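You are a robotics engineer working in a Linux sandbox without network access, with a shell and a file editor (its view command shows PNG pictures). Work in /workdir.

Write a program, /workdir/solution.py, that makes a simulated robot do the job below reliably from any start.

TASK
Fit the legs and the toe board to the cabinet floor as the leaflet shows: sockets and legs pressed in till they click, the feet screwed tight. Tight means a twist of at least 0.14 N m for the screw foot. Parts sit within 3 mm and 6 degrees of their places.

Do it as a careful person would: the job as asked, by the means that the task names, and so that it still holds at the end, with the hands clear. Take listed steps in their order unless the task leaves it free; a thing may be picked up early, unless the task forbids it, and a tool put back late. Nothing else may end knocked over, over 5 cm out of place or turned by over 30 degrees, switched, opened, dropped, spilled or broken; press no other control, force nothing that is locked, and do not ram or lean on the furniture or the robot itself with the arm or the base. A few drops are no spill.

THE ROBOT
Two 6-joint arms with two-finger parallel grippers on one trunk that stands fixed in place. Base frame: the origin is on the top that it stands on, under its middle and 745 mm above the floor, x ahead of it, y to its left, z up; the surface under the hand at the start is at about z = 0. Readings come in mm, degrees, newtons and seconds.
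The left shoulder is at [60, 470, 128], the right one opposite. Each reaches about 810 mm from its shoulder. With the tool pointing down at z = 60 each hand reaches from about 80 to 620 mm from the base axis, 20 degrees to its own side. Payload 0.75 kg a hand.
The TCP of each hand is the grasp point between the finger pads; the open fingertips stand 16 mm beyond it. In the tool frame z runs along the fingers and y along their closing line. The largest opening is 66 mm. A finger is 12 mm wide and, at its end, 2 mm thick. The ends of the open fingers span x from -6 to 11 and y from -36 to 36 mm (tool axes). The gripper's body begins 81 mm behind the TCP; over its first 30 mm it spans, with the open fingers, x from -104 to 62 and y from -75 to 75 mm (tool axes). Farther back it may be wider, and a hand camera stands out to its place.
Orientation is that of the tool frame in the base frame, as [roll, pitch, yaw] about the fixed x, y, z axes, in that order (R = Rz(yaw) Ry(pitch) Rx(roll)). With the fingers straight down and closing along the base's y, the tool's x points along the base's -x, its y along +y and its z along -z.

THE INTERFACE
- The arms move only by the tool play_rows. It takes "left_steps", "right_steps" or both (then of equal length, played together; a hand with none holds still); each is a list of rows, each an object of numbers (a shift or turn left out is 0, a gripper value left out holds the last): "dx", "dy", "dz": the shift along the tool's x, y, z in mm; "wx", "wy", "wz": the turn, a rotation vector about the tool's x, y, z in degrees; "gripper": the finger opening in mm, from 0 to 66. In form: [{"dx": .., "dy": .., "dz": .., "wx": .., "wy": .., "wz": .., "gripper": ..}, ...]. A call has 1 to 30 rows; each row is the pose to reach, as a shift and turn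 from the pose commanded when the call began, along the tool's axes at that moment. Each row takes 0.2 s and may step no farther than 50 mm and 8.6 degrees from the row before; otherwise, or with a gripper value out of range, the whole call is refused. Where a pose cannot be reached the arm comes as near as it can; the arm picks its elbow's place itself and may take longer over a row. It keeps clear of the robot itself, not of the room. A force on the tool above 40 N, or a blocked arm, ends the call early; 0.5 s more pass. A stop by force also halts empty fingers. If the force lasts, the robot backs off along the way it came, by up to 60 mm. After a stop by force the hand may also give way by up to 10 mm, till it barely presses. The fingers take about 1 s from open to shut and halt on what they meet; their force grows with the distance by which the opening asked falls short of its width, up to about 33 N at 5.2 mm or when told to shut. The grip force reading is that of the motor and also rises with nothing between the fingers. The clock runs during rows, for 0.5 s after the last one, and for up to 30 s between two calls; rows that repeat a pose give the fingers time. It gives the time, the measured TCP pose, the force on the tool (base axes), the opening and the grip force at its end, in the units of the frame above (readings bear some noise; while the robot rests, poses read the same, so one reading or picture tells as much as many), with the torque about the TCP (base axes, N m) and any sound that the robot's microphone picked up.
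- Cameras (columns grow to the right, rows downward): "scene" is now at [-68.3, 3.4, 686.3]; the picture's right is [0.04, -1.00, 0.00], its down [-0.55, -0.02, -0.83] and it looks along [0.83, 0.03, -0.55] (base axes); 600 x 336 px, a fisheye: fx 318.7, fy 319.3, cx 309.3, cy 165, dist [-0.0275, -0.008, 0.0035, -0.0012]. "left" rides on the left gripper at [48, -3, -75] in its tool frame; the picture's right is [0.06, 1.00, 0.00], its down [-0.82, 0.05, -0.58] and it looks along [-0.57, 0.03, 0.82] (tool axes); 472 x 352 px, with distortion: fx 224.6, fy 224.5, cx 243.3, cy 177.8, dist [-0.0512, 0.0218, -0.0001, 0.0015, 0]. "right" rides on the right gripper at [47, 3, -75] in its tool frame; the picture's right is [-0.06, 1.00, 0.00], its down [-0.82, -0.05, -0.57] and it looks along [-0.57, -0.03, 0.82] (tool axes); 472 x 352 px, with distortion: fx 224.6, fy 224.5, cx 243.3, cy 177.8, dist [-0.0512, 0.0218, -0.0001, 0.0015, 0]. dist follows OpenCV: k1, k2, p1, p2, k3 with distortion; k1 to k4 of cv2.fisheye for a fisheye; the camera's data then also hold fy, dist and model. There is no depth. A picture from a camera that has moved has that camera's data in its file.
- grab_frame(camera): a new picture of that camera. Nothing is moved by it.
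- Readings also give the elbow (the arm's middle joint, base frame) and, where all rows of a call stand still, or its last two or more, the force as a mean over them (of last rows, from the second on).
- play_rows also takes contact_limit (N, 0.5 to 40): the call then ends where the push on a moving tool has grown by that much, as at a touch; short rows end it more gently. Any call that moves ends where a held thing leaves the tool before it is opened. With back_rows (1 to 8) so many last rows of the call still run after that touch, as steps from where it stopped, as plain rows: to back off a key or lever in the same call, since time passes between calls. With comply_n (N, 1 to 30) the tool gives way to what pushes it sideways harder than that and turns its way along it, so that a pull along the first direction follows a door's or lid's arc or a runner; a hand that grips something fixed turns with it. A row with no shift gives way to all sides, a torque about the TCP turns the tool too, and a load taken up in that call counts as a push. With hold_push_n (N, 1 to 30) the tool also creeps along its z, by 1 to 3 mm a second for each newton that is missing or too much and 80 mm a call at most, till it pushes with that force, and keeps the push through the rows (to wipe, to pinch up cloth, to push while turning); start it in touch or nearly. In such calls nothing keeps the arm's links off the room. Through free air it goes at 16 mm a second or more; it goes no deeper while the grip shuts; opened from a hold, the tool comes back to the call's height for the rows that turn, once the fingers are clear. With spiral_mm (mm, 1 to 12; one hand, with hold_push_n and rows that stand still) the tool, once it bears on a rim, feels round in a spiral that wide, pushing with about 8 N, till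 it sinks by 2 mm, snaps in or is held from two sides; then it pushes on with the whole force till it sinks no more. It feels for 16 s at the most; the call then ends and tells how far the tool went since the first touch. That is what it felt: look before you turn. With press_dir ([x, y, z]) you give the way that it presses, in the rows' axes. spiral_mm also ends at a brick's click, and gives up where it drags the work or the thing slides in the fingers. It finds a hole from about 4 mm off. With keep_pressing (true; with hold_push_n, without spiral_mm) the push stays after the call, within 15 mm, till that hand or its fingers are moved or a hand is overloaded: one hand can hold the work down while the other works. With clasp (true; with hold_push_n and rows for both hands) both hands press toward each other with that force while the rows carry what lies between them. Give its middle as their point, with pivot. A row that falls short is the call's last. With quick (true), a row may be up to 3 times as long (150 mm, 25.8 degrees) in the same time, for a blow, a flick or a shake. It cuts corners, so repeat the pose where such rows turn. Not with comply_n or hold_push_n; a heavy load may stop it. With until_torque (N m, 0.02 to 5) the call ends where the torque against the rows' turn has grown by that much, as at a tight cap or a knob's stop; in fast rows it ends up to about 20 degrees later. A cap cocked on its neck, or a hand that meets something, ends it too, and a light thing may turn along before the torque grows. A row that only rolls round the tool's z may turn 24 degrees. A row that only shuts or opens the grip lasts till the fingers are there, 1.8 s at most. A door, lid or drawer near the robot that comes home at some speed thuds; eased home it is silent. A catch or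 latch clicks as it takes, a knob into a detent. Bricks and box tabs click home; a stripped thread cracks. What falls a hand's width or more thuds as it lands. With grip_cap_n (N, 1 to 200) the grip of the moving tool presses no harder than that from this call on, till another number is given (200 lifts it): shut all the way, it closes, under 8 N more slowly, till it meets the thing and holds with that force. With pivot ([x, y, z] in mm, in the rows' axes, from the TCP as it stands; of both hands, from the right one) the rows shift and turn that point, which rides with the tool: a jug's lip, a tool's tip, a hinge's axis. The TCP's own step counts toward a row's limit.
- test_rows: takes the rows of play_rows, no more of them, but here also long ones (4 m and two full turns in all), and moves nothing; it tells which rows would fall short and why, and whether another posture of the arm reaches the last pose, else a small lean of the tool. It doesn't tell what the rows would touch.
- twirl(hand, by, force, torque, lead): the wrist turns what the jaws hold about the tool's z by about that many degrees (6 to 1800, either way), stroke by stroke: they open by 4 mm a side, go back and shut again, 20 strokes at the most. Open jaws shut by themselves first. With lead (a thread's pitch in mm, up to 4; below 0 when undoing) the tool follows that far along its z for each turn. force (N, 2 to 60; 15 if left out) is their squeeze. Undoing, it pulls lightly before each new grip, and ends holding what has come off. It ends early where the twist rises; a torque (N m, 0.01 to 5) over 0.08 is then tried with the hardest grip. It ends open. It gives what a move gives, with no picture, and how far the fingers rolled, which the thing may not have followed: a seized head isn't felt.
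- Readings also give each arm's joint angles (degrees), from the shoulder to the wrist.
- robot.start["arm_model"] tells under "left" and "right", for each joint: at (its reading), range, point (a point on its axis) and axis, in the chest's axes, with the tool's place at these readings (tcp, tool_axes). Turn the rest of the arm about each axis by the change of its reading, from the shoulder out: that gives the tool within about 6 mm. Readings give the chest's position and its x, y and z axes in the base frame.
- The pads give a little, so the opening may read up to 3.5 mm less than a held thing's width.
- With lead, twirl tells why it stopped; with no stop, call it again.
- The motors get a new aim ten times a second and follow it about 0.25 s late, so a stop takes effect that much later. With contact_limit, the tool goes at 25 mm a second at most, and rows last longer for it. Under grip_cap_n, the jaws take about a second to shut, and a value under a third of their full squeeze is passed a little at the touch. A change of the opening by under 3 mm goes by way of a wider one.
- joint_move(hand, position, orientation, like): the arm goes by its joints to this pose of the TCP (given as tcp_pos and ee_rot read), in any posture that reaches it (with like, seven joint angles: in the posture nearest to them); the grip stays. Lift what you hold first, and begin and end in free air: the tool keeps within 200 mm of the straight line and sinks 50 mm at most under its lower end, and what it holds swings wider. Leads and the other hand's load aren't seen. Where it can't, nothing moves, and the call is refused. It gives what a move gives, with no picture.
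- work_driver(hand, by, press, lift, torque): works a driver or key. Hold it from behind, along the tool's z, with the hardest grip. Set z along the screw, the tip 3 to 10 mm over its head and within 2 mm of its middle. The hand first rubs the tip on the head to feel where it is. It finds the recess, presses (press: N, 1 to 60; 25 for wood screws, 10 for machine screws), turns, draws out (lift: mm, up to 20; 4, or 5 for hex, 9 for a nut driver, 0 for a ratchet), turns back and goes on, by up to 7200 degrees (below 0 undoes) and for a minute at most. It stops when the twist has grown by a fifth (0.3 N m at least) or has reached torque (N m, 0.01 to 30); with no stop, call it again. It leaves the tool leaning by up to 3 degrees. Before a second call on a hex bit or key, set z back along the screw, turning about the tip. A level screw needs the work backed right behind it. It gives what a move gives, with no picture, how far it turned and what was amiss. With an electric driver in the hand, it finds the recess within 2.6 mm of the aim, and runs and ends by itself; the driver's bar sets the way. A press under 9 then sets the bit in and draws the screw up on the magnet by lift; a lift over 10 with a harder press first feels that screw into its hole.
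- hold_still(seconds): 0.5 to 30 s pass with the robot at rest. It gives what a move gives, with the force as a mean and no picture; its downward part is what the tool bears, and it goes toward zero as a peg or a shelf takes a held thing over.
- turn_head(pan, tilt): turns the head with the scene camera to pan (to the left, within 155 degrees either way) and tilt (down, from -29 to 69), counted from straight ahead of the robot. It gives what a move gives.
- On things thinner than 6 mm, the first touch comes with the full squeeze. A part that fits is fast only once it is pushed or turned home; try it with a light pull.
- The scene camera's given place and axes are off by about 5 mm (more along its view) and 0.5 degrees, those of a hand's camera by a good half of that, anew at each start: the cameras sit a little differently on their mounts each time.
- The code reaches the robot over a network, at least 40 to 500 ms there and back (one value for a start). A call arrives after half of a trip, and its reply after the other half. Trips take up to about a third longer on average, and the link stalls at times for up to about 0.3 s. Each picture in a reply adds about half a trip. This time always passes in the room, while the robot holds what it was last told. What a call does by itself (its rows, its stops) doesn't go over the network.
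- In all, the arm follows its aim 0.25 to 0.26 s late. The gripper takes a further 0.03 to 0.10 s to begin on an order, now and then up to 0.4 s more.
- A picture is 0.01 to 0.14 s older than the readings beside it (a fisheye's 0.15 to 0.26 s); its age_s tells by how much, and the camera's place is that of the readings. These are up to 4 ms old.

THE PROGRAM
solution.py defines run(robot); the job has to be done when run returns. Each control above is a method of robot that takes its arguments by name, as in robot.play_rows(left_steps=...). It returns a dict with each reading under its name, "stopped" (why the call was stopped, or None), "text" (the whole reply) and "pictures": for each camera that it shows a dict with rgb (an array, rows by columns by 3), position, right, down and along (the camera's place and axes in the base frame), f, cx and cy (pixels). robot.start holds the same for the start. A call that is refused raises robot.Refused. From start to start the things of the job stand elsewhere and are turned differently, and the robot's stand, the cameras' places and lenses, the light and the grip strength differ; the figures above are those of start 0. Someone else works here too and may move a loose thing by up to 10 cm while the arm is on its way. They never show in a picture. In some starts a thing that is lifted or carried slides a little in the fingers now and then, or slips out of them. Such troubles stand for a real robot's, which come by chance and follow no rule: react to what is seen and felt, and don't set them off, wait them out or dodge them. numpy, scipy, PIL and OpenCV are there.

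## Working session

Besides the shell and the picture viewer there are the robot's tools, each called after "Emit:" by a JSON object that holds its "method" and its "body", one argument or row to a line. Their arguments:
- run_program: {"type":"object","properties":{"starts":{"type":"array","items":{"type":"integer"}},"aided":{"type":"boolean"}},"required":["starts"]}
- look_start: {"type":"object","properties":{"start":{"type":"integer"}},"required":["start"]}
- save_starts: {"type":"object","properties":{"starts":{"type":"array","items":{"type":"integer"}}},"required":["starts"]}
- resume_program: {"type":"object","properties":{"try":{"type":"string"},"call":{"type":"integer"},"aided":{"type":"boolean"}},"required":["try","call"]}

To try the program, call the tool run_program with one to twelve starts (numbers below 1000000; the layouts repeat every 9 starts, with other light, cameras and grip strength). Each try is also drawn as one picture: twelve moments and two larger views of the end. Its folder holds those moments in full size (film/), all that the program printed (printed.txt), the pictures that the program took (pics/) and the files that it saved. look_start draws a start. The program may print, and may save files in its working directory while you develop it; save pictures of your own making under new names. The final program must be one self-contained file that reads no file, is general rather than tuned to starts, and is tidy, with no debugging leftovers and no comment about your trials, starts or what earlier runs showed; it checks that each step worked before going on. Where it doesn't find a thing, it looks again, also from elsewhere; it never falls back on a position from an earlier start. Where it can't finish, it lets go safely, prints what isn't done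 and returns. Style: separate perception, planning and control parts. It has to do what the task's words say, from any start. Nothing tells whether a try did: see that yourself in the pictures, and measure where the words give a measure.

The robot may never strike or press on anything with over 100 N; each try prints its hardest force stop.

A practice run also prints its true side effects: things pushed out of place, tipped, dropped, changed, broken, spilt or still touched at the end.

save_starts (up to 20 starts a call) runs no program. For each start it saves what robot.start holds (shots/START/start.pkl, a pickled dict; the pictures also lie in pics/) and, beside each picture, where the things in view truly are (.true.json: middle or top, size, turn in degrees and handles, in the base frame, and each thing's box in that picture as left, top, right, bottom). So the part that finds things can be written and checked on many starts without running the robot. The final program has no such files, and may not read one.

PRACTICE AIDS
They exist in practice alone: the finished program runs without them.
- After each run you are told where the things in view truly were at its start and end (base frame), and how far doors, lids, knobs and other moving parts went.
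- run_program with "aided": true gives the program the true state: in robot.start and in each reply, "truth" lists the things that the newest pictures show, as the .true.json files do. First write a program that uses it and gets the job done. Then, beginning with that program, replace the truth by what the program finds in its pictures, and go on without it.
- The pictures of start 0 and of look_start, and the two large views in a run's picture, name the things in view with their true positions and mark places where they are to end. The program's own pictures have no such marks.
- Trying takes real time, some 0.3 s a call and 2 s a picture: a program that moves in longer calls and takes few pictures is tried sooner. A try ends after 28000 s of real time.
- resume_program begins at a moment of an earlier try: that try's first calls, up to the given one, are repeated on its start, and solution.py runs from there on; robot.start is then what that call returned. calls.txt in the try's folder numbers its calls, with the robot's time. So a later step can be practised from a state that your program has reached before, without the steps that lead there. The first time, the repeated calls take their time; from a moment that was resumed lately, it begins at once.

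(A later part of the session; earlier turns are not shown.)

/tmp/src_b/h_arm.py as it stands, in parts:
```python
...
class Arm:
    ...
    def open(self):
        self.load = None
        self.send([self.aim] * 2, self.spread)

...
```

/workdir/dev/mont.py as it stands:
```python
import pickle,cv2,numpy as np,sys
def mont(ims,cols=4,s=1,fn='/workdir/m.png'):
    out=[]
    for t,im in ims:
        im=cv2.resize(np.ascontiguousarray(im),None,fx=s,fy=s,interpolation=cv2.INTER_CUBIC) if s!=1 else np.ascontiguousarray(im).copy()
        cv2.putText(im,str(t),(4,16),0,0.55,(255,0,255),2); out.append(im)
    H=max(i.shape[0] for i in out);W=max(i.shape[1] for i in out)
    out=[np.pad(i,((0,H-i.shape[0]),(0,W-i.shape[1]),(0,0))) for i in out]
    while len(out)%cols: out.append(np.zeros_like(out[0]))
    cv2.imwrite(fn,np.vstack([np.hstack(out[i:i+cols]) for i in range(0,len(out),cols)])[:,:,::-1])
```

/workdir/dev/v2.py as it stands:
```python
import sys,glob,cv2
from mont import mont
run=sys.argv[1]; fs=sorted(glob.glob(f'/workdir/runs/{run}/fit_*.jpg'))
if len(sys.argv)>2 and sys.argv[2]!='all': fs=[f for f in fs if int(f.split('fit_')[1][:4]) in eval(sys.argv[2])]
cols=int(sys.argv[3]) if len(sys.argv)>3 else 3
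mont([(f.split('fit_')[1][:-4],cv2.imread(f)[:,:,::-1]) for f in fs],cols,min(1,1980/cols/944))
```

View /workdir/m.png

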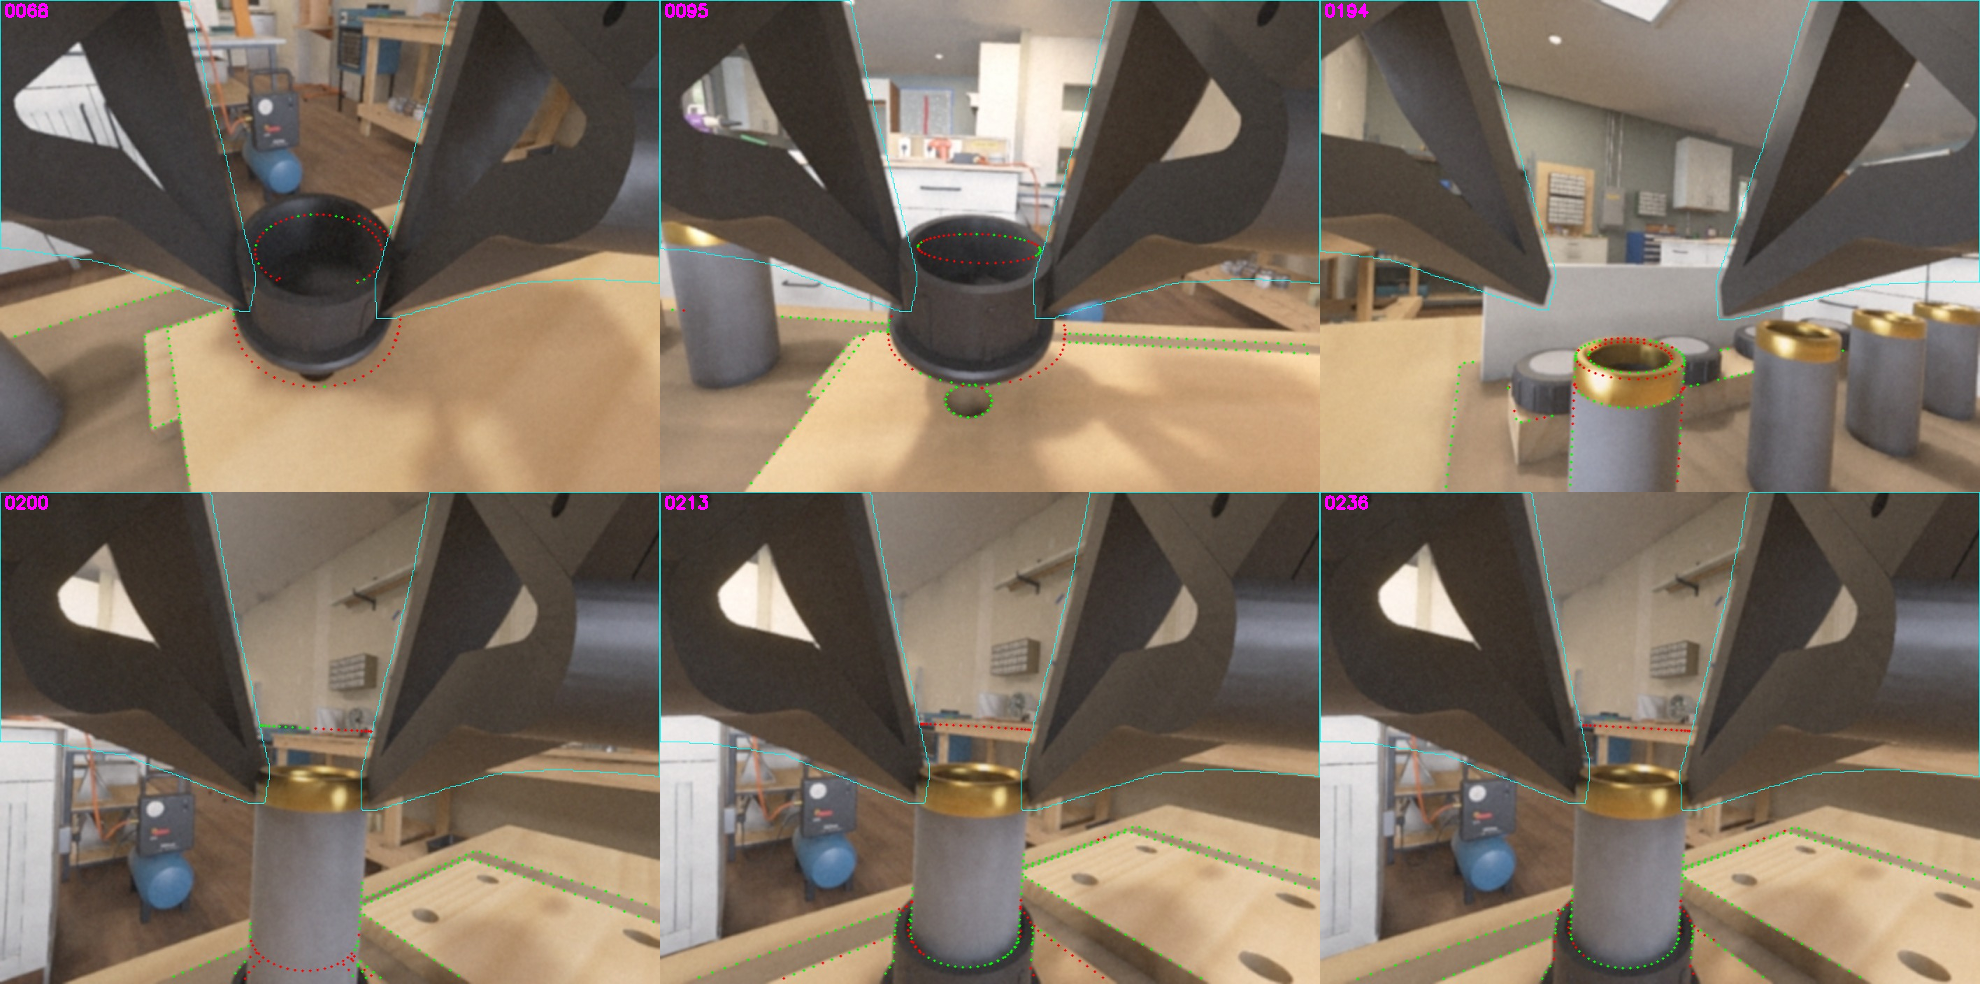

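```bash
cd /workdir; grep -n "!!" runs/017_start276/trace.txt | cut -c1-200; n=$(grep -n "!!" runs/017_start276/trace.txt | head -1 | cut -d: -f1); cut -c1-230 runs/017_start276/trace.txt | sed -n "$((n-8)),\$p" | head -70
```

```text
171: 248   448  !! put_in Trouble the left arm stopped in row 7 (left hand): the held thing left the tool; the commanded pose is now the measured one
204: 289   544 !! fit Trouble no clip can be brought to its place
210: 294   567 !! fit Trouble no clip can be brought to its place
215: 297   584 !! fit Trouble no clip can be brought to its place
220: 300   601 !! fit Trouble no clip can be brought to its place
225: 303   618 !! fit Trouble no clip can be brought to its place
 234   420   look> r [ 0.2 -0.1  0.2  0.   0.  -0. ] sup 0.67/489 clip [451.6  70.9  70.8] lean [-2.1 -0.3] yaw -0.7 0.58/254 est-true [ 1.1  0.2 -0.8] true [435.0, 71.0, 64.0] y90.0 t0
 236   423   bear> 1.0 miss [ 0.2  0.6 -1.5] z 53.5 F [3.9 8.5 5.1] w 41.2 []
 240   428   look> r [-0.  -0.1 -0.2 -0.   0.   0. ] sup 0.72/493 clip [459.5  71.6  39.3] lean [24.2  0.2] yaw 0.7 0.62/190 est-true [ 0.2  0.4 -0.4] true [442.0, 71.0, 40.0] y91.0 t25
 240   428  take_hold left cost 3.1 clip [459.5  71.6  39.3] lean [24.2  0.2] yaw 0.7 tilt 36 daz 36
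 243   440   look> l [ 0.   0.   0.2  0.   0.  -0. ] sup 0.69/367 clip [459.9  71.5  39.1] lean [24.2  0. ] yaw 0.3 0.68/191 est-true [ 0.6  0.4 -0.6] true [442.0, 71.0, 40.0] y91.0 t25
 245   442   settle> [-0.8 -0.1  0.3]
 246   444  take_hold> w 41.0 miss [-0.9  0.4 -0.9]
 247   446  put_in [475. 175.  56.] tilt 60 daz 25
 248   448  !! put_in Trouble the left arm stopped in row 7 (left hand): the held thing left the tool; the commanded pose is now the measured one
 248   448 free_hand left clip [476.1 121.1 159.2] lean [10.   5.9] yaw 2.8 w 0.0
 252   454 resync> True
 256   460  find> ['easel [179.2 185.5  -0. ] lean [-0.  0.] yaw -1.9 z1.00 sup 0.83']
 256   460 glance> easel [(array([179.2, 185.5,  -0. ]), np.float64(0.83))] missing {'clip': 1}
 256   460 find> ['clip [426.6 -30.2  42. ] lean [0. 0.] yaw -102.9 z-1.00 sup 0.40', 'clip [252.1 412.7   9.2] lean [19.7 14. ] yaw 35.7 z0.91 sup 0.31']
 256   460 examine [430.1 -14.7  49. ]
 258   477  look> r [-0.2  0.   0.3  0.1 -0.   0. ] sup 0.84/761 
 258   477  find> ['clip [425.5 -31.7  42.1] lean [-0.  0.] yaw -103.0 z-1.00 sup 0.69']
 258   477 examine> missing {} last clip [425.5 -31.7  42.1] lean [-0.  0.] yaw -103.0 0.70 est-true [-0.9 -0.3  0.1] true [430.0, -16.0, 49.0] y167.0 t180
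 258   477 fit ==== clip 0
 258   477  take_hold right cost 8.8 clip [ 456.6 -235.3   38. ] lean [0. 0.] yaw 0.6 tilt 30 daz 10
 260   493   look> r [ 0.2  1.1 -0.3  0.2  0.1  0.1] sup 0.80/466 clip [ 455.5 -235.    38.3] lean [-0. -0.] yaw 0.1 0.81/188 est-true [ 0.7 -0.   0.3] true [439.0, -235.0, 31.0] y90.0 t0
 262   495   settle> [-0.3 -0.5 -1.2]
 263   497  take_hold> w 41.2 miss [-0.3  0.2 -1.3]
 264   498  put_down [450.  70.  56.] z-axis [0. 0. 1.] tilt 30 daz -29
 266   503   look> r [-0.2 -0.7 -0.3 -0.1  0.  -0. ] sup 0.60/601 clip [447.9  70.9  69.9] lean [ 0.1 -0.3] yaw -14.6 0.50/273 est-true [-0.4  0.9 -0. ] true [433.0, 74.0, 63.0] y75.0 t1
 268   507   bear> 1.0 miss [ 0.4  0.6 -2.5] z 52.5 F [ 6.7 11.2  5.7] w 41.0 []
 272   511   look> r [ 0.1 -0.3  0.1 -0.  -0.  -0. ] sup 0.64/534 clip [459.1  75.1  39.2] lean [24.1 -2.7] yaw -6.1 0.53/209 est-true [-0.1 -0.1 -0.5] true [442.0, 77.0, 40.0] y84.0 t25
 272   511  take_hold left cost 2.6 clip [459.1  75.1  39.2] lean [24.1 -2.7] yaw -6.1 tilt 36 daz 29
 275   523   look> l [ 0.2 -0.   0.1 -0.   0.1  0. ] sup 0.65/369 clip [459.   74.9  39.3] lean [24.1 -2.8] yaw -6.2 0.65/206 est-true [-0.2 -0.2 -0.4] true [442.0, 77.0, 40.0] y84.0 t25
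 276   524   settle> [-0.6 -0.1  1.7]
 277   526  take_hold> w 41.0 miss [-1.5  1.2 -0.7]
 278   528  put_in [475. 175.  56.] tilt 60 daz 25
 280   531   look> l [-0.   0.1  0.   0.1 -0.   0. ] sup 0.69/136 clip [475.2 175.1 112.1] lean [-0.2  0. ] yaw 0.5 0.62/22 est-true [ 0.4 -0.  -2.9] true [459.0, 175.0, 108.0] y91.0 t0 | leg [474.5 175.3  34. ] lean [ 0.2 -0.3] 0
 281   533   settle> [-0.3 -0.5 -0.8]
 282   535   bear> 2 miss [-0.6  0.1 -3.4] z 92.6 F [ 1.8 -1.5  3.4] w 41.0 []
 283   536   bear> 1.0 miss [-0.7 -0.  -2.3] z 78.1 F [ 2.  -1.3  3.1] w 41.0 []
 284   538   bear> 1.0 miss [-0.4 -0.1 -2.6] z 65.6 F [ 1.9 -0.7  3.7] w 41.0 []
 285   539   bear> 1.0 miss [-0.6 -0.2 -0.8] z 55.2 F [ 0.8 -1.1  5.3] w 41.0 []
 289   544   look> l [-0.   0.4  0.1 -0.  -0.  -0. ] sup 0.70/240 clip [475.7 175.2  56.3] lean [-0.7  0.1] yaw 0.4 0.60/129 est-true [1.  0.1 0.1] true [459.0, 175.0, 49.0] y91.0 t0
 289   544 fit> ok
 289   544 fit ==== clip 1
 289   544 !! fit Trouble no clip can be brought to its place
 289   544 free_hand left None w 62.1
 294   567  find> ['easel [179.4 185.6  -0.1] lean [-0.  0.] yaw -1.9 z1.00 sup 0.85']
 294   567 glance> easel [(array([179.4, 185.6,  -0.1]), np.float64(0.85))] missing {}
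 294   567 find> []
 294   567 fit ==== clip 1
 294   567 !! fit Trouble no clip can be brought to its place
 297   584  find> ['easel [179.3 185.6  -0.1] lean [-0.  0.] yaw -1.9 z1.00 sup 0.84']
 297   584 glance> easel [(array([179.3, 185.6,  -0.1]), np.float64(0.84))] missing {}
 297   584 find> []
 297   584 fit ==== clip 1
 297   584 !! fit Trouble no clip can be brought to its place
 300   601  find> ['easel [179.3 185.6  -0. ] lean [-0.  0.] yaw -1.9 z1.00 sup 0.85']
 300   601 glance> easel [(array([179.3, 185.6,  -0. ]), np.float64(0.85))] missing {}
 300   601 find> []
 300   601 fit ==== clip 1
 300   601 !! fit Trouble no clip can be brought to its place
 303   618  find> ['easel [179.4 185.5  -0. ] lean [-0.  0.] yaw -1.9 z1.00 sup 0.84']
 303   618 glance> easel [(array([179.4, 185.5,  -0. ]), np.float64(0.84))] missing {}
 303   618 find> []
 303   618 fit ==== clip 1
 303   618 !! fit Trouble no clip can be brought to its place
```

```bash
cd /workdir; grep -n "!!" runs/017_start302/trace.txt | cut -c1-200; grep "screw\|stroke\|!!" runs/017_start302/trace.txt | cut -c1-200 | sed -n 1,200p | awk 'NR>30' | head -90
```

```text
327: 552  1096  !! screw Trouble the foot is not seen to be down on its leg
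363: 621  1218  !! screw Trouble the foot is not felt to be tight
392: 673  1305  !! screw Trouble the foot is not seen to be down on its leg
421: 725  1394  !! screw Trouble the foot is not felt to be tight
447: 770  1470  !! screw Trouble the foot is not seen to be down on its leg
 480   943   stroke> [ 42.  37. -98. 135.] push 4.0 twist 0.21 miss [ 5.4 -2.7  5.7] ['pop']
 485   957   stroke> [ 42.  37. -98. 135.] push 4.0 twist 0.26 miss [ 3.1  0.1 -3.2] ['pop']
 490   970   stroke> [ 42.  37. -98. 135.] push 4.0 twist 0.24 miss [ 4.6 -1.3  4.9] ['pop']
 495   984   stroke> [ 42.  37. -98. 135.] push 4.0 twist 0.27 miss [ 3.8 -0.3  4.5] ['pop']
 500   998   stroke> [ 42.  37. -98. 135.] push 4.0 twist 0.23 miss [ 3.2 -0.5  3.6] ['pop']
 505  1012   stroke> [ 42.  37. -98. 135.] push 4.0 twist 0.21 miss [ 2.4 -0.4  0.9] ['pop']
 510  1025   stroke> [ 42.  37. -98. 135.] push 4.0 twist 0.19 miss [ 2.2 -2.   7.1] ['pop']
 515  1037   stroke> [ 42.  -4. -98.  95.] push 4.0 twist 0.22 miss [ 2.  -1.1  0.7] ['pop']
 522  1048   stroke> [ 42. -38. -98.  60.] push 22.0 twist 0.20 miss [ 0.6 -1.3  2.1] ['pop']leg -11 foot-leg 41 leg-soc -150 clip nan foot [604.0, 176.0, 105.0]
 529  1060   stroke> [ 42. -38. -98.  60.] push 22.0 twist 0.15 miss [ 2.1 -1.5  8.7] ['pop']leg -12 foot-leg -18 leg-soc -151 clip nan foot [604.0, 175.0, 106.0]
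 536  1071   stroke> [ 42. -38. -98.  60.] push 22.0 twist 0.20 miss [ 1.1 -1.  -0.9] ['pop']leg -14 foot-leg -77 leg-soc -153 clip nan foot [604.0, 175.0, 106.0]
 543  1082   stroke> [ 42. -38. -98.  60.] push 22.0 twist 0.21 miss [ 2.1 -2.4  3.3] ['pop']leg -14 foot-leg -136 leg-soc -153 clip nan foot [604.0, 175.0, 105.0]
 550  1094   stroke> [ 42. -38. -98.  60.] push 22.0 twist 0.20 miss [ 1.9 -0.9  1.3] ['pop']leg -15 foot-leg 165 leg-soc -154 clip nan foot [604.0, 176.0, 105.0]
 552  1096  !! screw Trouble the foot is not seen to be down on its leg
 556  1104  screw foot [608.5 173.6 108.4] lean [-0.   0.2]
 565  1126   stroke> [ 42.  42. -98. 140.] push 4.0 twist 0.25 miss [ 3.8 -1.5 -0.1] ['pop']
 570  1135   stroke> [ 42. -54. -98.  44.] push 4.0 twist 0.22 miss [ 1.6 -0.9  1.9] ['pop']
 577  1146   stroke> [ 42. -38. -98.  60.] push 22.0 twist 0.22 miss [ 3.  -0.2  4.4] ['pop']leg -116 foot-leg 22 leg-soc 105 clip nan foot [605.0, 175.0, 104.0]
 584  1157   stroke> [ 42. -38. -98.  60.] push 22.0 twist 0.22 miss [ 2.5  0.5 -1.3] ['pop']leg -121 foot-leg -32 leg-soc 101 clip nan foot [605.0, 175.0, 102.0]
 591  1169   stroke> [ 42. -38. -98.  60.] push 22.0 twist 0.22 miss [ 3.1 -0.3  2.3] ['pop']leg -178 foot-leg -34 leg-soc 45 clip nan foot [605.0, 175.0, 103.0]
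 598  1181   stroke> [ 42. -38. -98.  60.] push 22.0 twist 0.26 miss [ 1.9 -1.1 -3. ] ['pop']leg 124 foot-leg -37 leg-soc -13 clip nan foot [605.0, 175.0, 103.0]
 605  1192   stroke> [ 42. -38. -98.  60.] push 22.0 twist 0.23 miss [ 2.3 -0.1  1.7] ['pop']leg 67 foot-leg -38 leg-soc -69 clip nan foot [605.0, 175.0, 103.0]
 612  1204   stroke> [ 42. -38. -98.  60.] push 22.0 twist 0.27 miss [ 4.  -0.1  4.4] ['pop']leg 8 foot-leg -39 leg-soc -126 clip nan foot [605.0, 175.0, 103.0]
 619  1216   stroke> [ 42. -38. -98.  60.] push 22.0 twist 0.24 miss [ 2.1 -0.6  1.1] ['pop']leg -51 foot-leg -39 leg-soc 175 clip nan foot [605.0, 175.0, 103.0]
 621  1218  !! screw Trouble the foot is not felt to be tight
 625  1226  screw foot [608.  173.7 106.2] lean [0. 0.]
 636  1246   stroke> [ 42. -38. -98.  60.] push 22.0 twist 0.20 miss [4.  0.4 4.3] ['pop']leg -111 foot-leg -39 leg-soc 116 clip nan foot [605.0, 175.0, 103.0]
 643  1258   stroke> [ 42. -38. -98.  60.] push 22.0 twist 0.22 miss [4.  2.3 4.6] ['pop']leg -168 foot-leg -39 leg-soc 60 clip nan foot [604.0, 175.0, 103.0]
 650  1269   stroke> [ 42. -38. -98.  60.] push 22.0 twist 0.23 miss [ 2.9 -0.3  3.5] ['pop']leg 132 foot-leg -39 leg-soc 0 clip nan foot [604.0, 175.0, 103.0]
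 657  1281   stroke> [ 42. -38. -98.  60.] push 22.0 twist -0.16 miss [2.7 0.4 4.4] ['pop']leg 73 foot-leg -40 leg-soc -58 clip nan foot [605.0, 175.0, 103.0]
 664  1292   stroke> [ 42. -38. -98.  60.] push 22.0 twist 0.25 miss [ 2.9  0.6 -3.6] ['pop']leg 14 foot-leg -39 leg-soc -116 clip nan foot [604.0, 175.0, 102.0]
 671  1303   stroke> [ 42. -38. -98.  60.] push 22.0 twist 0.26 miss [2.3 0.1 1.6] ['pop']leg -45 foot-leg -40 leg-soc -175 clip nan foot [604.0, 175.0, 103.0]
 673  1305  !! screw Trouble the foot is not seen to be down on its leg
 677  1313  screw foot [608.5 173.4 106.7] lean [-0.2 -0.1]
 688  1335   stroke> [ 42. -38. -98.  60.] push 22.0 twist 0.24 miss [ 2.  -0.2  4.1] ['pop']leg -106 foot-leg -39 leg-soc 125 clip nan foot [604.0, 176.0, 103.0]
 695  1346   stroke> [ 42. -38. -98.  60.] push 22.0 twist 0.20 miss [2.5 0.3 3.1] ['pop']leg -162 foot-leg -39 leg-soc 70 clip nan foot [604.0, 175.0, 103.0]
 702  1358   stroke> [ 42. -38. -98.  60.] push 22.0 twist 0.23 miss [3.5 0.1 4.5] ['pop']leg 141 foot-leg -40 leg-soc 14 clip nan foot [604.0, 175.0, 103.0]
 709  1369   stroke> [ 42. -38. -98.  60.] push 22.0 twist 0.24 miss [ 2.7 -0.9  0.9] ['pop']leg 82 foot-leg -39 leg-soc -44 clip nan foot [604.0, 175.0, 103.0]
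 716  1380   stroke> [ 42. -38. -98.  60.] push 22.0 twist 0.27 miss [ 2.5  0.1 -1.3] ['pop']leg 23 foot-leg -40 leg-soc -103 clip nan foot [604.0, 175.0, 102.0]
 723  1392   stroke> [ 42. -38. -98.  60.] push 22.0 twist 0.21 miss [1.9 0.8 3.6] ['pop']leg -35 foot-leg -40 leg-soc -160 clip nan foot [604.0, 175.0, 102.0]
 725  1394  !! screw Trouble the foot is not felt to be tight
 729  1402  screw foot [607.7 173.4 105.3] lean [-0.1 -0.1]
 740  1422   stroke> [ 42. -38. -98.  60.] push 22.0 twist 0.24 miss [ 2.1  1.4 -1.2] ['pop']leg -94 foot-leg -40 leg-soc 142 clip nan foot [604.0, 175.0, 102.0]
 747  1434   stroke> [ 42. -38. -98.  60.] push 22.0 twist 0.26 miss [ 2.5  0.9 -1.2] ['pop']leg -154 foot-leg -40 leg-soc 82 clip nan foot [604.0, 176.0, 103.0]
 754  1445   stroke> [ 42. -38. -98.  60.] push 22.0 twist 0.26 miss [ 2.5  0.6 -1.8] ['pop']leg 147 foot-leg -40 leg-soc 24 clip nan foot [604.0, 175.0, 102.0]
 761  1456   stroke> [ 42. -38. -98.  60.] push 22.0 twist 0.26 miss [3.3 1.4 4.9] ['pop']leg 88 foot-leg -40 leg-soc -34 clip nan foot [604.0, 176.0, 103.0]
 768  1468   stroke> [ 42. -38. -98.  60.] push 22.0 twist 0.17 miss [ 2.5 -0.  -4.2] ['pop']leg 28 foot-leg -40 leg-soc -94 clip nan foot [604.0, 176.0, 103.0]
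 770  1470  !! screw Trouble the foot is not seen to be down on its leg
 789  1503  screw foot [475.5 174.7 114.1] lean [-0.1 -0. ]
 800  1538   stroke> [   0.  129. -196.  325.] push 4.0 twist 0.06 miss [ 0.6  0.4 -1.5] []
 807  1563   stroke> [   0.  129. -196.  325.] push 4.0 twist 0.05 miss [ 0.6 -0.  -1.9] []
 814  1587   stroke> [   0.  129. -196.  325.] push 4.0 twist 0.01 miss [ 0.5  0.3 -1.9] []
 819  1597   stroke> [   0. -131. -196.   65.] push 4.0 twist 0.06 miss [ 1.1 -0.9  0.7] []
 826  1608   stroke> [   0. -136. -196.   60.] push 22.0 twist 0.27 miss [ 1.5 -0.2  0.2] []leg 98 foot-leg -66 leg-soc -47 clip 91 foot [474.0, 176.0, 102.0]
 833  1619   stroke> [   0. -136. -196.   60.] push 22.0 twist 0.19 miss [1.  0.2 0.9] []leg 39 foot-leg -66 leg-soc -46 clip 88 foot [473.0, 176.0, 102.0]
 840  1631   stroke> [   0. -136. -196.   60.] push 22.0 twist 0.23 miss [ 0.9 -0.5  1.8] []leg -20 foot-leg -66 leg-soc -46 clip 87 foot [474.0, 176.0, 102.0]
```

```bash
cd /workdir; cut -c1-260 runs/017_start302/trace.txt | sed -n 283,330p; grep -n "pop" runs/017_start302/calls.txt | head; grep -l "pop" runs/*/trace.txt; sed -n 1,60p dev/t40.py
```

```text
 454   894    look> l [-0.1 -0.4  0.  -0.   0.  -0. ] sup 0.87/209 foot [558.9 358.   34.1] lean [-0. -0.] 0.83/114 est-true [-0.1  0.  -0.3] true [559.0, 358.0, 32.0] y90.0 t0
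 456   897    settle> [-0.2  0.1 -0.6]
 457   898   take_hold> w 45.1 miss [-0.1  0.4 -1.2]
 458   900   put_in [605. 175. 113.] tilt 24 daz 9
 460   903    look> l [-0.1  0.8 -0.1 -0.   0.1  0.1] sup 0.78/369 foot [605.1 175.3 133.9] lean [-0.1  0.4] 0.73/67 est-true [ 1.1  0.3 -0.5] true [604.0, 175.0, 132.0] y50.0 t0 | leg [604.7 175.3  34.2] lean [ 0.2 -0.5] 0.63/85 est-true [-0.1  1.  -0.1] true
 465   912    settle> [0.6 0.3 0.3]
 466   914    bear> 2 miss [ 1.  -0.1 -2.2] z 112.8 F [ 6.8 -3.5 10.8] w 45.1 []
 467   916    bear> 1.0 miss [ 1.  -0.3 -0.1] z 112.9 F [ 4.7 -3.7  8. ] w 45.1 []
 471   920    look> l [ 0.1 -0.1 -0.1 -0.1  0.   0. ] sup 0.77/329 foot [605.4 174.8 113.2] lean [0.2 0.1] 0.80/89 est-true [ 0.4  0.8 -0.2] true [605.0, 174.0, 111.0] y50.0 t0
 471   920  fit> ok
 471   920  screw foot [605.4 174.8 113.2] lean [0.2 0.1]
 473   925   look> l [-0.3 -1.3  0.2  0.1 -0.3  0.1] sup 0.78/471 foot [605.5 174.7 113.4] lean [0.2 0. ] 0.81/99 est-true [0.5 0.7 0. ] true [605.0, 174.0, 111.0] y50.0 t0
 476   933    settle> [0.4 0.7 0. ]
 480   943   stroke> [ 42.  37. -98. 135.] push 4.0 twist 0.21 miss [ 5.4 -2.7  5.7] ['pop']
 481   948    settle> [ 0.4  0.2 -0.7]
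 485   957   stroke> [ 42.  37. -98. 135.] push 4.0 twist 0.26 miss [ 3.1  0.1 -3.2] ['pop']
 486   962    settle> [ 0.2  1.  -0.4]
 490   970   stroke> [ 42.  37. -98. 135.] push 4.0 twist 0.24 miss [ 4.6 -1.3  4.9] ['pop']
 491   975    settle> [0.4 0.9 0.1]
 495   984   stroke> [ 42.  37. -98. 135.] push 4.0 twist 0.27 miss [ 3.8 -0.3  4.5] ['pop']
 496   989    settle> [ 0.6  0.6 -0.3]
 500   998   stroke> [ 42.  37. -98. 135.] push 4.0 twist 0.23 miss [ 3.2 -0.5  3.6] ['pop']
 501  1003    settle> [ 0.5 -0.1  0.5]
 505  1012   stroke> [ 42.  37. -98. 135.] push 4.0 twist 0.21 miss [ 2.4 -0.4  0.9] ['pop']
 506  1016    settle> [ 0.2 -0.2  0.5]
 510  1025   stroke> [ 42.  37. -98. 135.] push 4.0 twist 0.19 miss [ 2.2 -2.   7.1] ['pop']
 511  1028    settle> [-0.6 -0.2 -0.4]
 515  1037   stroke> [ 42.  -4. -98.  95.] push 4.0 twist 0.22 miss [ 2.  -1.1  0.7] ['pop']
 516  1040    settle> [ 0.7 -0.6  0.5]
 518  1043    bear> 22.0 miss [-1.3 -1.1 -3. ] z 0.0 F [ 1.8 -0.9 22.7] w 44.8 ['pop']
 522  1048   stroke> [ 42. -38. -98.  60.] push 22.0 twist 0.20 miss [ 0.6 -1.3  2.1] ['pop']leg -11 foot-leg 41 leg-soc -150 clip nan foot [604.0, 176.0, 105.0]
 523  1051    settle> [ 0.6 -0.3  0.3]
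 525  1054    bear> 22.0 miss [-0.5 -0.8 -1.9] z 0.0 F [ 2.9 -1.3 23.6] w 45.1 ['pop']
 529  1060   stroke> [ 42. -38. -98.  60.] push 22.0 twist 0.15 miss [ 2.1 -1.5  8.7] ['pop']leg -12 foot-leg -18 leg-soc -151 clip nan foot [604.0, 175.0, 106.0]
 530  1062    settle> [ 0.3 -0.6  0.5]
 532  1065    bear> 22.0 miss [-0.7  0.1 -2.5] z 0.0 F [ 3.7 -1.9 24.3] w 45.4 ['pop']
 536  1071   stroke> [ 42. -38. -98.  60.] push 22.0 twist 0.20 miss [ 1.1 -1.  -0.9] ['pop']leg -14 foot-leg -77 leg-soc -153 clip nan foot [604.0, 175.0, 106.0]
 537  1074    settle> [-0.7 -1.3  0.5]
 539  1077    bear> 22.0 miss [-1.2 -1.1 -2.4] z 0.0 F [ 1.9 -0.3 26.1] w 44.8 ['pop']
 543  1082   stroke> [ 42. -38. -98.  60.] push 22.0 twist 0.21 miss [ 2.1 -2.4  3.3] ['pop']leg -14 foot-leg -136 leg-soc -153 clip nan foot [604.0, 175.0, 105.0]
 544  1085    settle> [-0.3 -0.4  0.1]
 546  1088    bear> 22.0 miss [-1.2  0.9 -3.6] z 0.0 F [ 1.4 -0.2 23.8] w 45.4 ['pop']
 550  1094   stroke> [ 42. -38. -98.  60.] push 22.0 twist 0.20 miss [ 1.9 -0.9  1.3] ['pop']leg -15 foot-leg 165 leg-soc -154 clip nan foot [604.0, 176.0, 105.0]
 552  1096   look> l [-0.3  0.2 -0.9  0.3 -0.1 -0. ] sup 0.54/637 foot [608.5 173.6 108.4] lean [-0.   0.2] 0.82/118 est-true [ 4.5 -2.4  1. ] true [604.0, 176.0, 105.0] y150.0 t0
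 552  1096  !! screw Trouble the foot is not seen to be down on its leg
 552  1096 free_hand left None w 64.4
 556  1104  find> ['easel [170.1 122.7   0. ] lean [-0. -0.] yaw 3.0 z1.00 sup 0.88']
 556  1104 glance> easel [(array([170.1, 122.7,   0. ]), np.float64(0.88))] missing {}
runs/017_start287/trace.txt
runs/017_start302/trace.txt
runs/017_start368/trace.txt
import pickle,sys,numpy as np
np.set_printoptions(precision=1,suppress=True,linewidth=220)
L=pickle.load(open(f'/workdir/runs/{sys.argv[1]}/log.pkl','rb')); a,b=int(sys.argv[2]),int(sys.argv[3])
for n,name,k,r in L:
    if a<=n<=b and name in('play_rows','joint_move'):
        h='left' if 'left_steps' in k or k.get('hand')=='left' else 'right'
        rows=k.get(h+'_steps',[{}])
        print(n,r['time_s'],len(rows),np.array([rows[-1].get(x,0) for x in('dx','dy','dz','wx','wy','wz')]),'pos',r[h+'_tcp_pos'],r[h+'_ee_rot'],'q',r[h+'_joint angles'],'F',r[h+'_wrist_force'],'M',r[h+'_moment'],r.get('text','')[:150] )
```

```bash
cd /workdir; python3 - <<'E'
import pickle,numpy as np
np.set_printoptions(precision=1,suppress=True,linewidth=220)
for run in ('287','302','368'):
    L=pickle.load(open(f'/workdir/runs/017_start{run}/log.pkl','rb'))
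    for n,name,k,r in L:
        if name!='state' and isinstance(r,dict) and r.get('heard') and 'snap' not in str(r['heard']): print(run,n,name,r['time_s'],r['heard'],[len(v) for v in k.values() if isinstance(v,list)])
E
python3 dev/t40.py 017_start302 476 482 | cut -c1-260; grep -n "pop" runs/017_start287/trace.txt | head -3 | cut -c1-200;  grep -n "pop" runs/017_start368/trace.txt | head -3| cut -c1-200; python3 dev/v2.py 017_start302 "(473,552,621,770)" 2
```

```text
287 357 play_rows 635.0 pop [9]
302 479 play_rows 941.3 pop [4]
368 181 play_rows 359.1 pop [5]
368 355 play_rows 688.2 thud [6]
476 933.2 19 [  0.6 -10.3  19.3 -85.4   3.5 -96.9] pos [598.8, 168.0, 128.8] [-175.5, 39.8, -143.9] q [40.5, 47.4, 0.0, 43.6, -38.3, 76.3, 80.1] F [-12.0, 11.4, -1.4] M [-0.16, -0.1, -0.16] 
477 935.2 2 [0. 0. 0. 0. 0. 0.] pos [599.1, 167.2, 129.3] [-175.5, 39.9, -143.8] q [40.6, 47.6, 0.0, 43.1, -38.3, 76.5, 80.0] F [-3.6, 2.0, 2.3] M [-0.04, 0.09, 0.05] 
478 939.8 19 [-16.5   5.6   6.1  85.1  -2.5  97.1] pos [613.2, 178.5, 152.6] [170.9, 46.5, 77.3] q [14.7, 52.1, 0.0, 33.6, 45.7, 82.5, -85.4] F [-7.0, -0.7, 6.5] M [-0.09, -0.53, 0.18] 
479 941.3 4 [-22.2   5.4 -16.7  -2.6  -1.6   3.3] pos [611.3, 177.1, 151.9] [172.5, 46.2, 78.5] q [14.9, 52.7, 0.0, 32.3, 45.3, 83.5, -84.0] F [-15.3, 3.6, -4.6] M [0.17, 0.16, 0.17] time_s: 941.3
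left_tcp_pos: [611.3, 177.1, 151.9]
left_ee_rot: [172.5, 46.2, 78.5]
left_wrist_force: [-15.3, 3.6, -4.6]
left_moment: [0.17, 0.16, 0.17
480 942.8 2 [0. 0. 0. 0. 0. 0.] pos [614.5, 177.7, 149.4] [171.0, 46.5, 77.4] q [14.7, 52.7, 0.0, 33.0, 45.7, 82.4, -85.4] F [6.8, -1.5, -1.8] M [-0.1, -0.03, 0.09] 
481 947.5 20 [ 16.  -17.3  30.8 -85.2   8.1 -97.9] pos [598.9, 167.5, 126.9] [-175.8, 39.7, -143.9] q [40.5, 47.9, 0.0, 43.0, -38.2, 76.7, 80.0] F [-11.5, 10.2, -2.3] M [-0.18, -0.1, -0.18] 
482 949.4 2 [0. 0. 0. 0. 0. 0.] pos [599.4, 167.5, 127.6] [-175.8, 39.7, -143.8] q [40.5, 48.1, 0.0, 42.6, -38.2, 76.9, 79.9] F [-5.7, 5.0, 0.4] M [-0.17, -0.01, -0.11] 
226: 360   638   stroke> [54. 59. -1. 60.] push 22.0 twist 0.30 miss [ 1.  -0.2 -0.2] ['pop']leg -65 foot-leg -18 leg-soc -172 clip nan foot [604.0, -35.0, 102.0]
228: 363   643    bear> 22.0 miss [ 0.2  0.9 -0.5] z 0.0 F [ 8.6  4.4 26.3] w 45.4 ['pop']
229: 367   648   stroke> [54. 59. -1. 60.] push 22.0 twist 0.33 miss [ 1.1 -0.2  0.6] ['pop']leg -122 foot-leg -21 leg-soc 132 clip nan foot [604.0, -35.0, 102.0]
133: 181   359   bear> 2 miss [ 2.8  0.4 12.1] z 127.1 F [-5.7  5.7  9.9] w 42.0 ['pop']
135: 188   368   bear> 2 miss [ 2.7 -1.  12.2] z 127.2 F [-6.   5.5 10.2] w 42.0 ['pop']
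136: 192   374   DROPPED foot [475.1 -35.6 131.5] ['pop']
```

View /workdir/m.png

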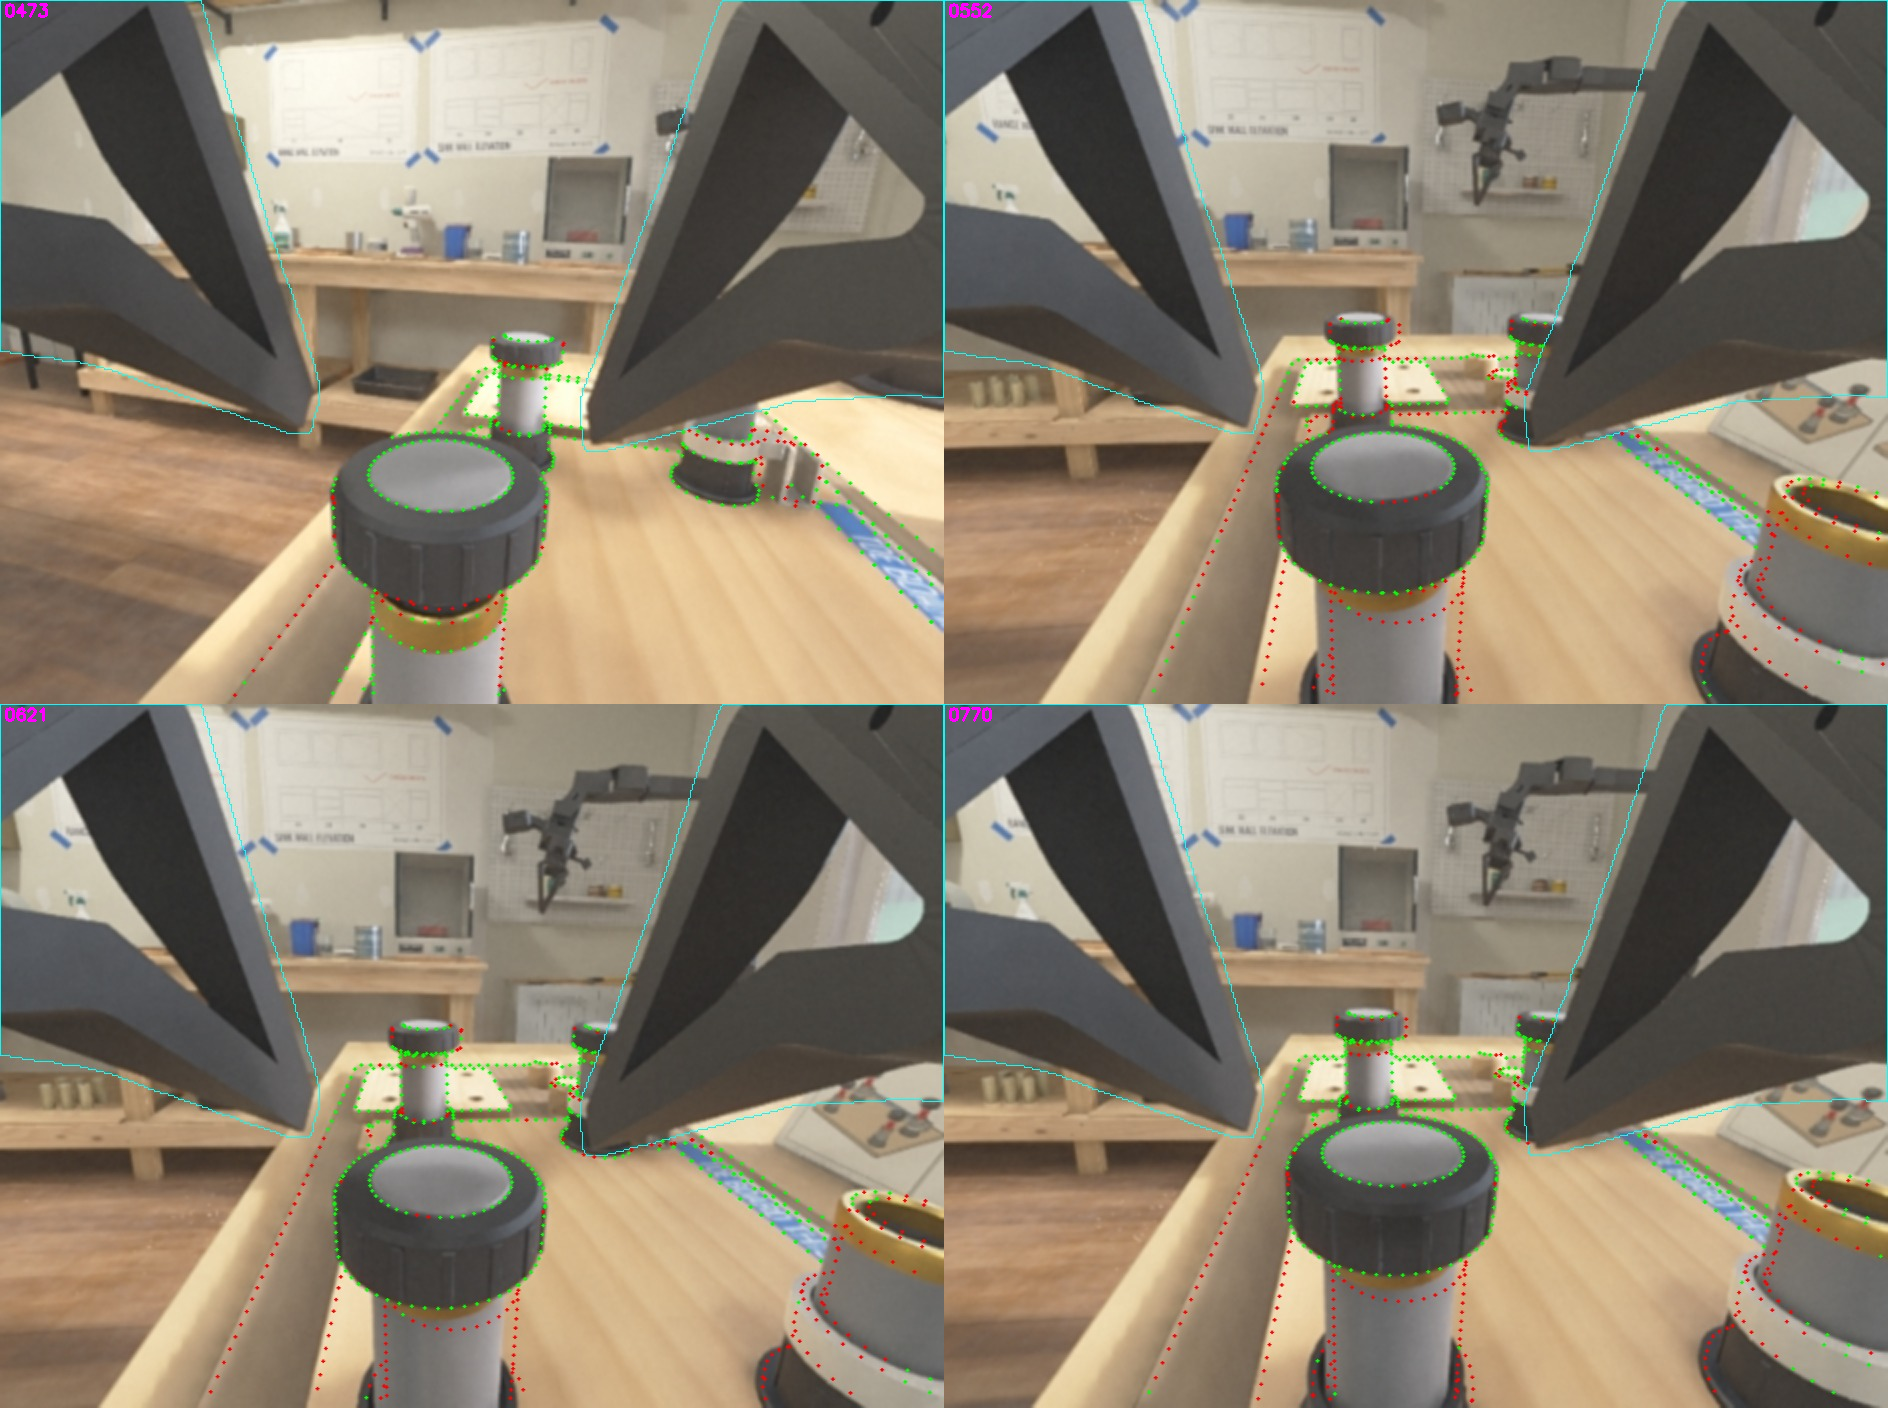

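```bash
cd /workdir; cut -c1-230 runs/017_start287/trace.txt | sed -n 212,250p;  python3 dev/t40.py 017_start287 354 359 | cut -c1-240; cut -c1-230 runs/017_start368/trace.txt | sed -n 118,137p
```

```text
 324   570    settle> [ 0.3 -1.1 -0.8]
 328   578   stroke> [54. 79. -1. 80.] push 4.0 twist 0.33 miss [ 1.7 -0.1 -1.5] []
 329   580    settle> [ 0.6 -1.  -0.7]
 333   588   stroke> [54. 79. -1. 80.] push 4.0 twist 0.31 miss [ 0.1  0.7 -2. ] []
 334   591    settle> [ 0.5 -0.5 -1.6]
 338   598   stroke> [54. 79. -1. 80.] push 4.0 twist 0.28 miss [ 1.   0.1 -0.9] []
 339   601    settle> [-0.1  0.  -1. ]
 343   608   stroke> [54. 79. -1. 80.] push 4.0 twist 0.30 miss [ 1.5 -0.  -1.1] []
 344   610    settle> [-0.1 -0.4  0.1]
 348   618   stroke> [54. 79. -1. 80.] push 4.0 twist 0.27 miss [ 1.   0.1 -0.8] []
 349   621    settle> [ 0.8 -0.1 -0.9]
 353   628   stroke> [54. 79. -1. 80.] push 4.0 twist 0.33 miss [ 1.6  0.4 -1.1] []
 354   630    settle> [ 0.3 -0.7 -0.9]
 356   633    bear> 22.0 miss [ 0.6 -0.3 -1.1] z 0.0 F [11.5  7.3 27.7] w 45.0 []
 360   638   stroke> [54. 59. -1. 60.] push 22.0 twist 0.30 miss [ 1.  -0.2 -0.2] ['pop']leg -65 foot-leg -18 leg-soc -172 clip nan foot [604.0, -35.0, 102.0]
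 361   640    settle> [ 1.1 -0.4 -0.3]
 363   643    bear> 22.0 miss [ 0.2  0.9 -0.5] z 0.0 F [ 8.6  4.4 26.3] w 45.4 ['pop']
 367   648   stroke> [54. 59. -1. 60.] push 22.0 twist 0.33 miss [ 1.1 -0.2  0.6] ['pop']leg -122 foot-leg -21 leg-soc 132 clip nan foot [604.0, -35.0, 102.0]
 368   650    settle> [ 0.2  0.1 -0.3]
 370   653    bear> 22.0 miss [ 1.   0.5 -1.7] z 0.0 F [ 2.2 -0.2 25.7] w 45.0 ['pop']
 374   658   stroke> [54. 59. -1. 60.] push 22.0 twist 0.30 miss [ 1.4  0.  -0.2] ['pop']leg 177 foot-leg -20 leg-soc 72 clip nan foot [604.0, -35.0, 102.0]
 375   660    settle> [ 0.9 -0.3 -0.7]
 377   664    bear> 22.0 miss [ 1.2 -0.5 -1.8] z 0.0 F [ 7.   3.  25.2] w 45.0 ['pop']
 381   668   stroke> [54. 59. -1. 60.] push 22.0 twist 0.33 miss [ 0.3 -0.3 -1.2] ['pop']leg 119 foot-leg -21 leg-soc 14 clip nan foot [605.0, -35.0, 102.0]
 382   671    settle> [ 0.6  0.3 -0.4]
 384   674    bear> 22.0 miss [ 1.5  1.  -1.3] z 0.0 F [ 6.7  3.7 26.5] w 45.4 ['pop']
 388   679   stroke> [54. 59. -1. 60.] push 22.0 twist 0.35 miss [ 0.4 -0.3 -0.3] ['pop']leg 58 foot-leg -20 leg-soc -46 clip nan foot [604.0, -35.0, 102.0]
 390   680   look> r [-0.3  0.  -0.4  0.  -0.  -0. ] sup 0.73/169 foot [603.7 -35.7 104.5] lean [ 0.9 -0.5] 0.62/97 est-true [-0.3 -0.7  0.1] true [604.0, -35.0, 102.0] y38.0 t0
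 390   680  !! screw Trouble the foot is not felt to be tight
 390   680 free_hand right None w 63.5
 395   690  find> ['easel [169.6 168.7  -0. ] lean [-0.  0.] yaw -0.1 z1.00 sup 0.74']
 395   690 glance> easel [(array([169.6, 168.7,  -0. ]), np.float64(0.74))] missing {}
 395   690 find> []
 395   690 tighten ==== foot 3
 395   690  fit ==== foot 3
 395   690  fit> ok
 395   690  screw foot [603.7 -35.7 104.5] lean [ 0.9 -0.5]
 397   696   look> r [-0.  0. -0.  0. -0. -0.] sup 0.67/152 foot [603.5 -36.3 104.4] lean [ 0.9 -0.1] 0.54/94 est-true [-0.6 -1.3 -0. ] true [604.0, -35.0, 102.0] y38.0 t0
 400   702    settle> [ 0.2  1.4 -0.4]
354 629.8 9 [ 12.7  -4.9  11.7 -48.    1.3 -35.8] pos [598.3, -36.0, 118.1] [-175.7, 53.3, -116.4] q [33.2, 43.7, 0.0, 59.1, 38.7, 32.7, -52.8] F [-12.9, -7.2, 0.1] M [0.01, -0.24, -0.14] 
355 631.2 2 [0. 0. 0. 0. 0. 0.] pos [598.5, -35.5, 118.6] [-175.9, 53.3, -116.4] q [33.2, 43.8, 0.0, 58.8, 38.9, 33.0, -52.9] F [-14.1, -8.0, 0.9] M [-0.11, -0.16, -0.16] 
356 632.6 4 [58.3  9.1 25.4 -2.   6.4  1. ] pos [598.6, -35.6, 117.9] [-175.9, 53.5, -116.7] q [33.2, 43.7, 0.0, 59.2, 39.2, 32.5, -53.1] F [11.5, 7.3, 27.7] M [-0.1, 0.2, 0.24] 
357 635.0 9 [-15.5   4.9  -1.9  48.4  -0.6  37.9] pos [596.2, -29.7, 122.6] [-177.5, 55.1, -177.7] q [49.9, 54.5, 0.0, 38.7, -49.5, 56.6, 66.0] F [-10.8, -12.1, 21.0] M [0.32, -0.12, 0.23] time_s: 635.0
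left_tcp_pos: [390.9, 549.4, 253.9]
left_ee_rot: [-175.9, 15.5, -160.1]
left_wrist_force: [0.5, 0.9, -0.6]
left_moment: [0.01, -0.02, -0
358 636.3 4 [-56.6  -1.2 -34.2  -2.6  -5.4   2.5] pos [596.4, -29.2, 123.8] [-177.3, 55.0, -177.6] q [49.9, 54.8, 0.0, 38.0, -49.2, 57.0, 65.4] F [-0.6, -0.1, -2.3] M [0.03, 0.11, -0.08] 
359 637.5 2 [0. 0. 0. 0. 0. 0.] pos [596.5, -29.2, 124.3] [-177.4, 55.1, -177.6] q [49.9, 54.8, 0.0, 37.9, -49.3, 57.0, 65.5] F [-0.5, -0.1, -0.5] M [0.03, 0.11, -0.05] 
 156   311   look> l [ 0.5  0.3 -0.   0.1 -0.1  0. ] sup 0.79/272 leg [476.3 -35.1  65.5] lean [ 0.4 -0.3] 0.64/78 est-true [ 0.5 -1.3 -0.8] true [476.0, -34.0, 100.0] y93.0 t0 | socket [474.9 -35.1  29.7] lean [-0.1 -0.1] 0.46/36
 160   318   settle> [ 0.2 -0.  -0.8]
 161   320   bear> 2 miss [ 0.3 -0.3  2. ] z 52.1 F [-3.1  2.2  5.2] w 31.2 []
 162   321   bear> 3 miss [ 0.5 -0.4  0. ] z 34.1 F [ 3.9 -2.2  6.3] w 31.2 ['snap']
 163   323   bear> 8 miss [ 1.2 -0.9 -0.1] z 33.9 F [ 5.7 -5.6 10.7] w 31.2 ['snap']
 167   328   look> l [ 0.  -0.1  0.1 -0.   0.  -0. ] sup 0.70/287 leg [475.5 -35.1  33.7] lean [-0.3  0.1] 0.44/132 est-true [ 0.3 -0.1 -0.5] true [475.0, -35.0, 68.0] y92.0 t0
 167   328 fit> ok
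 167   328 fit ==== foot 1
 167   328  take_hold left cost 2.9 foot [402.8 357.5  34. ] lean [-0. -0.] tilt 48 daz 29
 169   335   look> l [ 0.4 -0.1 -0.1 -0.   0.  -0. ] sup 0.64/180 foot [403.3 358.   34.2] lean [-0. -0.] 0.62/127 est-true [ 0.3 -0.  -0.2] true [403.0, 358.0, 32.0] y90.0 t0
 171   339   settle> [0.3 0.6 0.4]
 172   341  take_hold> w 44.9 miss [ 0.1  1.  -0.1]
 173   343  put_in [475. -35. 113.] tilt 48 daz -30
 175   349   look> l [ 0.1 -0.1  0.2 -0.   0.1 -0. ] sup 0.58/277 foot [474.7 -37.4 146.7] lean [-1.   1.4] 0.63/86 est-true [ 0.8 -1.4  0.3] true [474.0, -36.0, 144.0] y0.0 t1 | leg [475.5 -35.1  33.7] lean [-0.4  0.2] 0.07/52 es
 180   357   settle> [0.4 1.2 2. ]
 181   359   bear> 2 miss [ 2.8  0.4 12.1] z 127.1 F [-5.7  5.7  9.9] w 42.0 ['pop']
 187   366   settle> [0.5 0.9 3. ]
 188   368   bear> 2 miss [ 2.7 -1.  12.2] z 127.2 F [-6.   5.5 10.2] w 42.0 ['pop']
 192   374   DROPPED foot [475.1 -35.6 131.5] ['pop']
 193   374      now [([474.0, -35.0, 112.0], 61.0, 0), ([605.0, 175.0, 112.0], 50.0, 1), ([481.0, 358.0, 32.0], 90.0, 0), ([475.0, -36.0, 146.0], -3.0, 0)]
```

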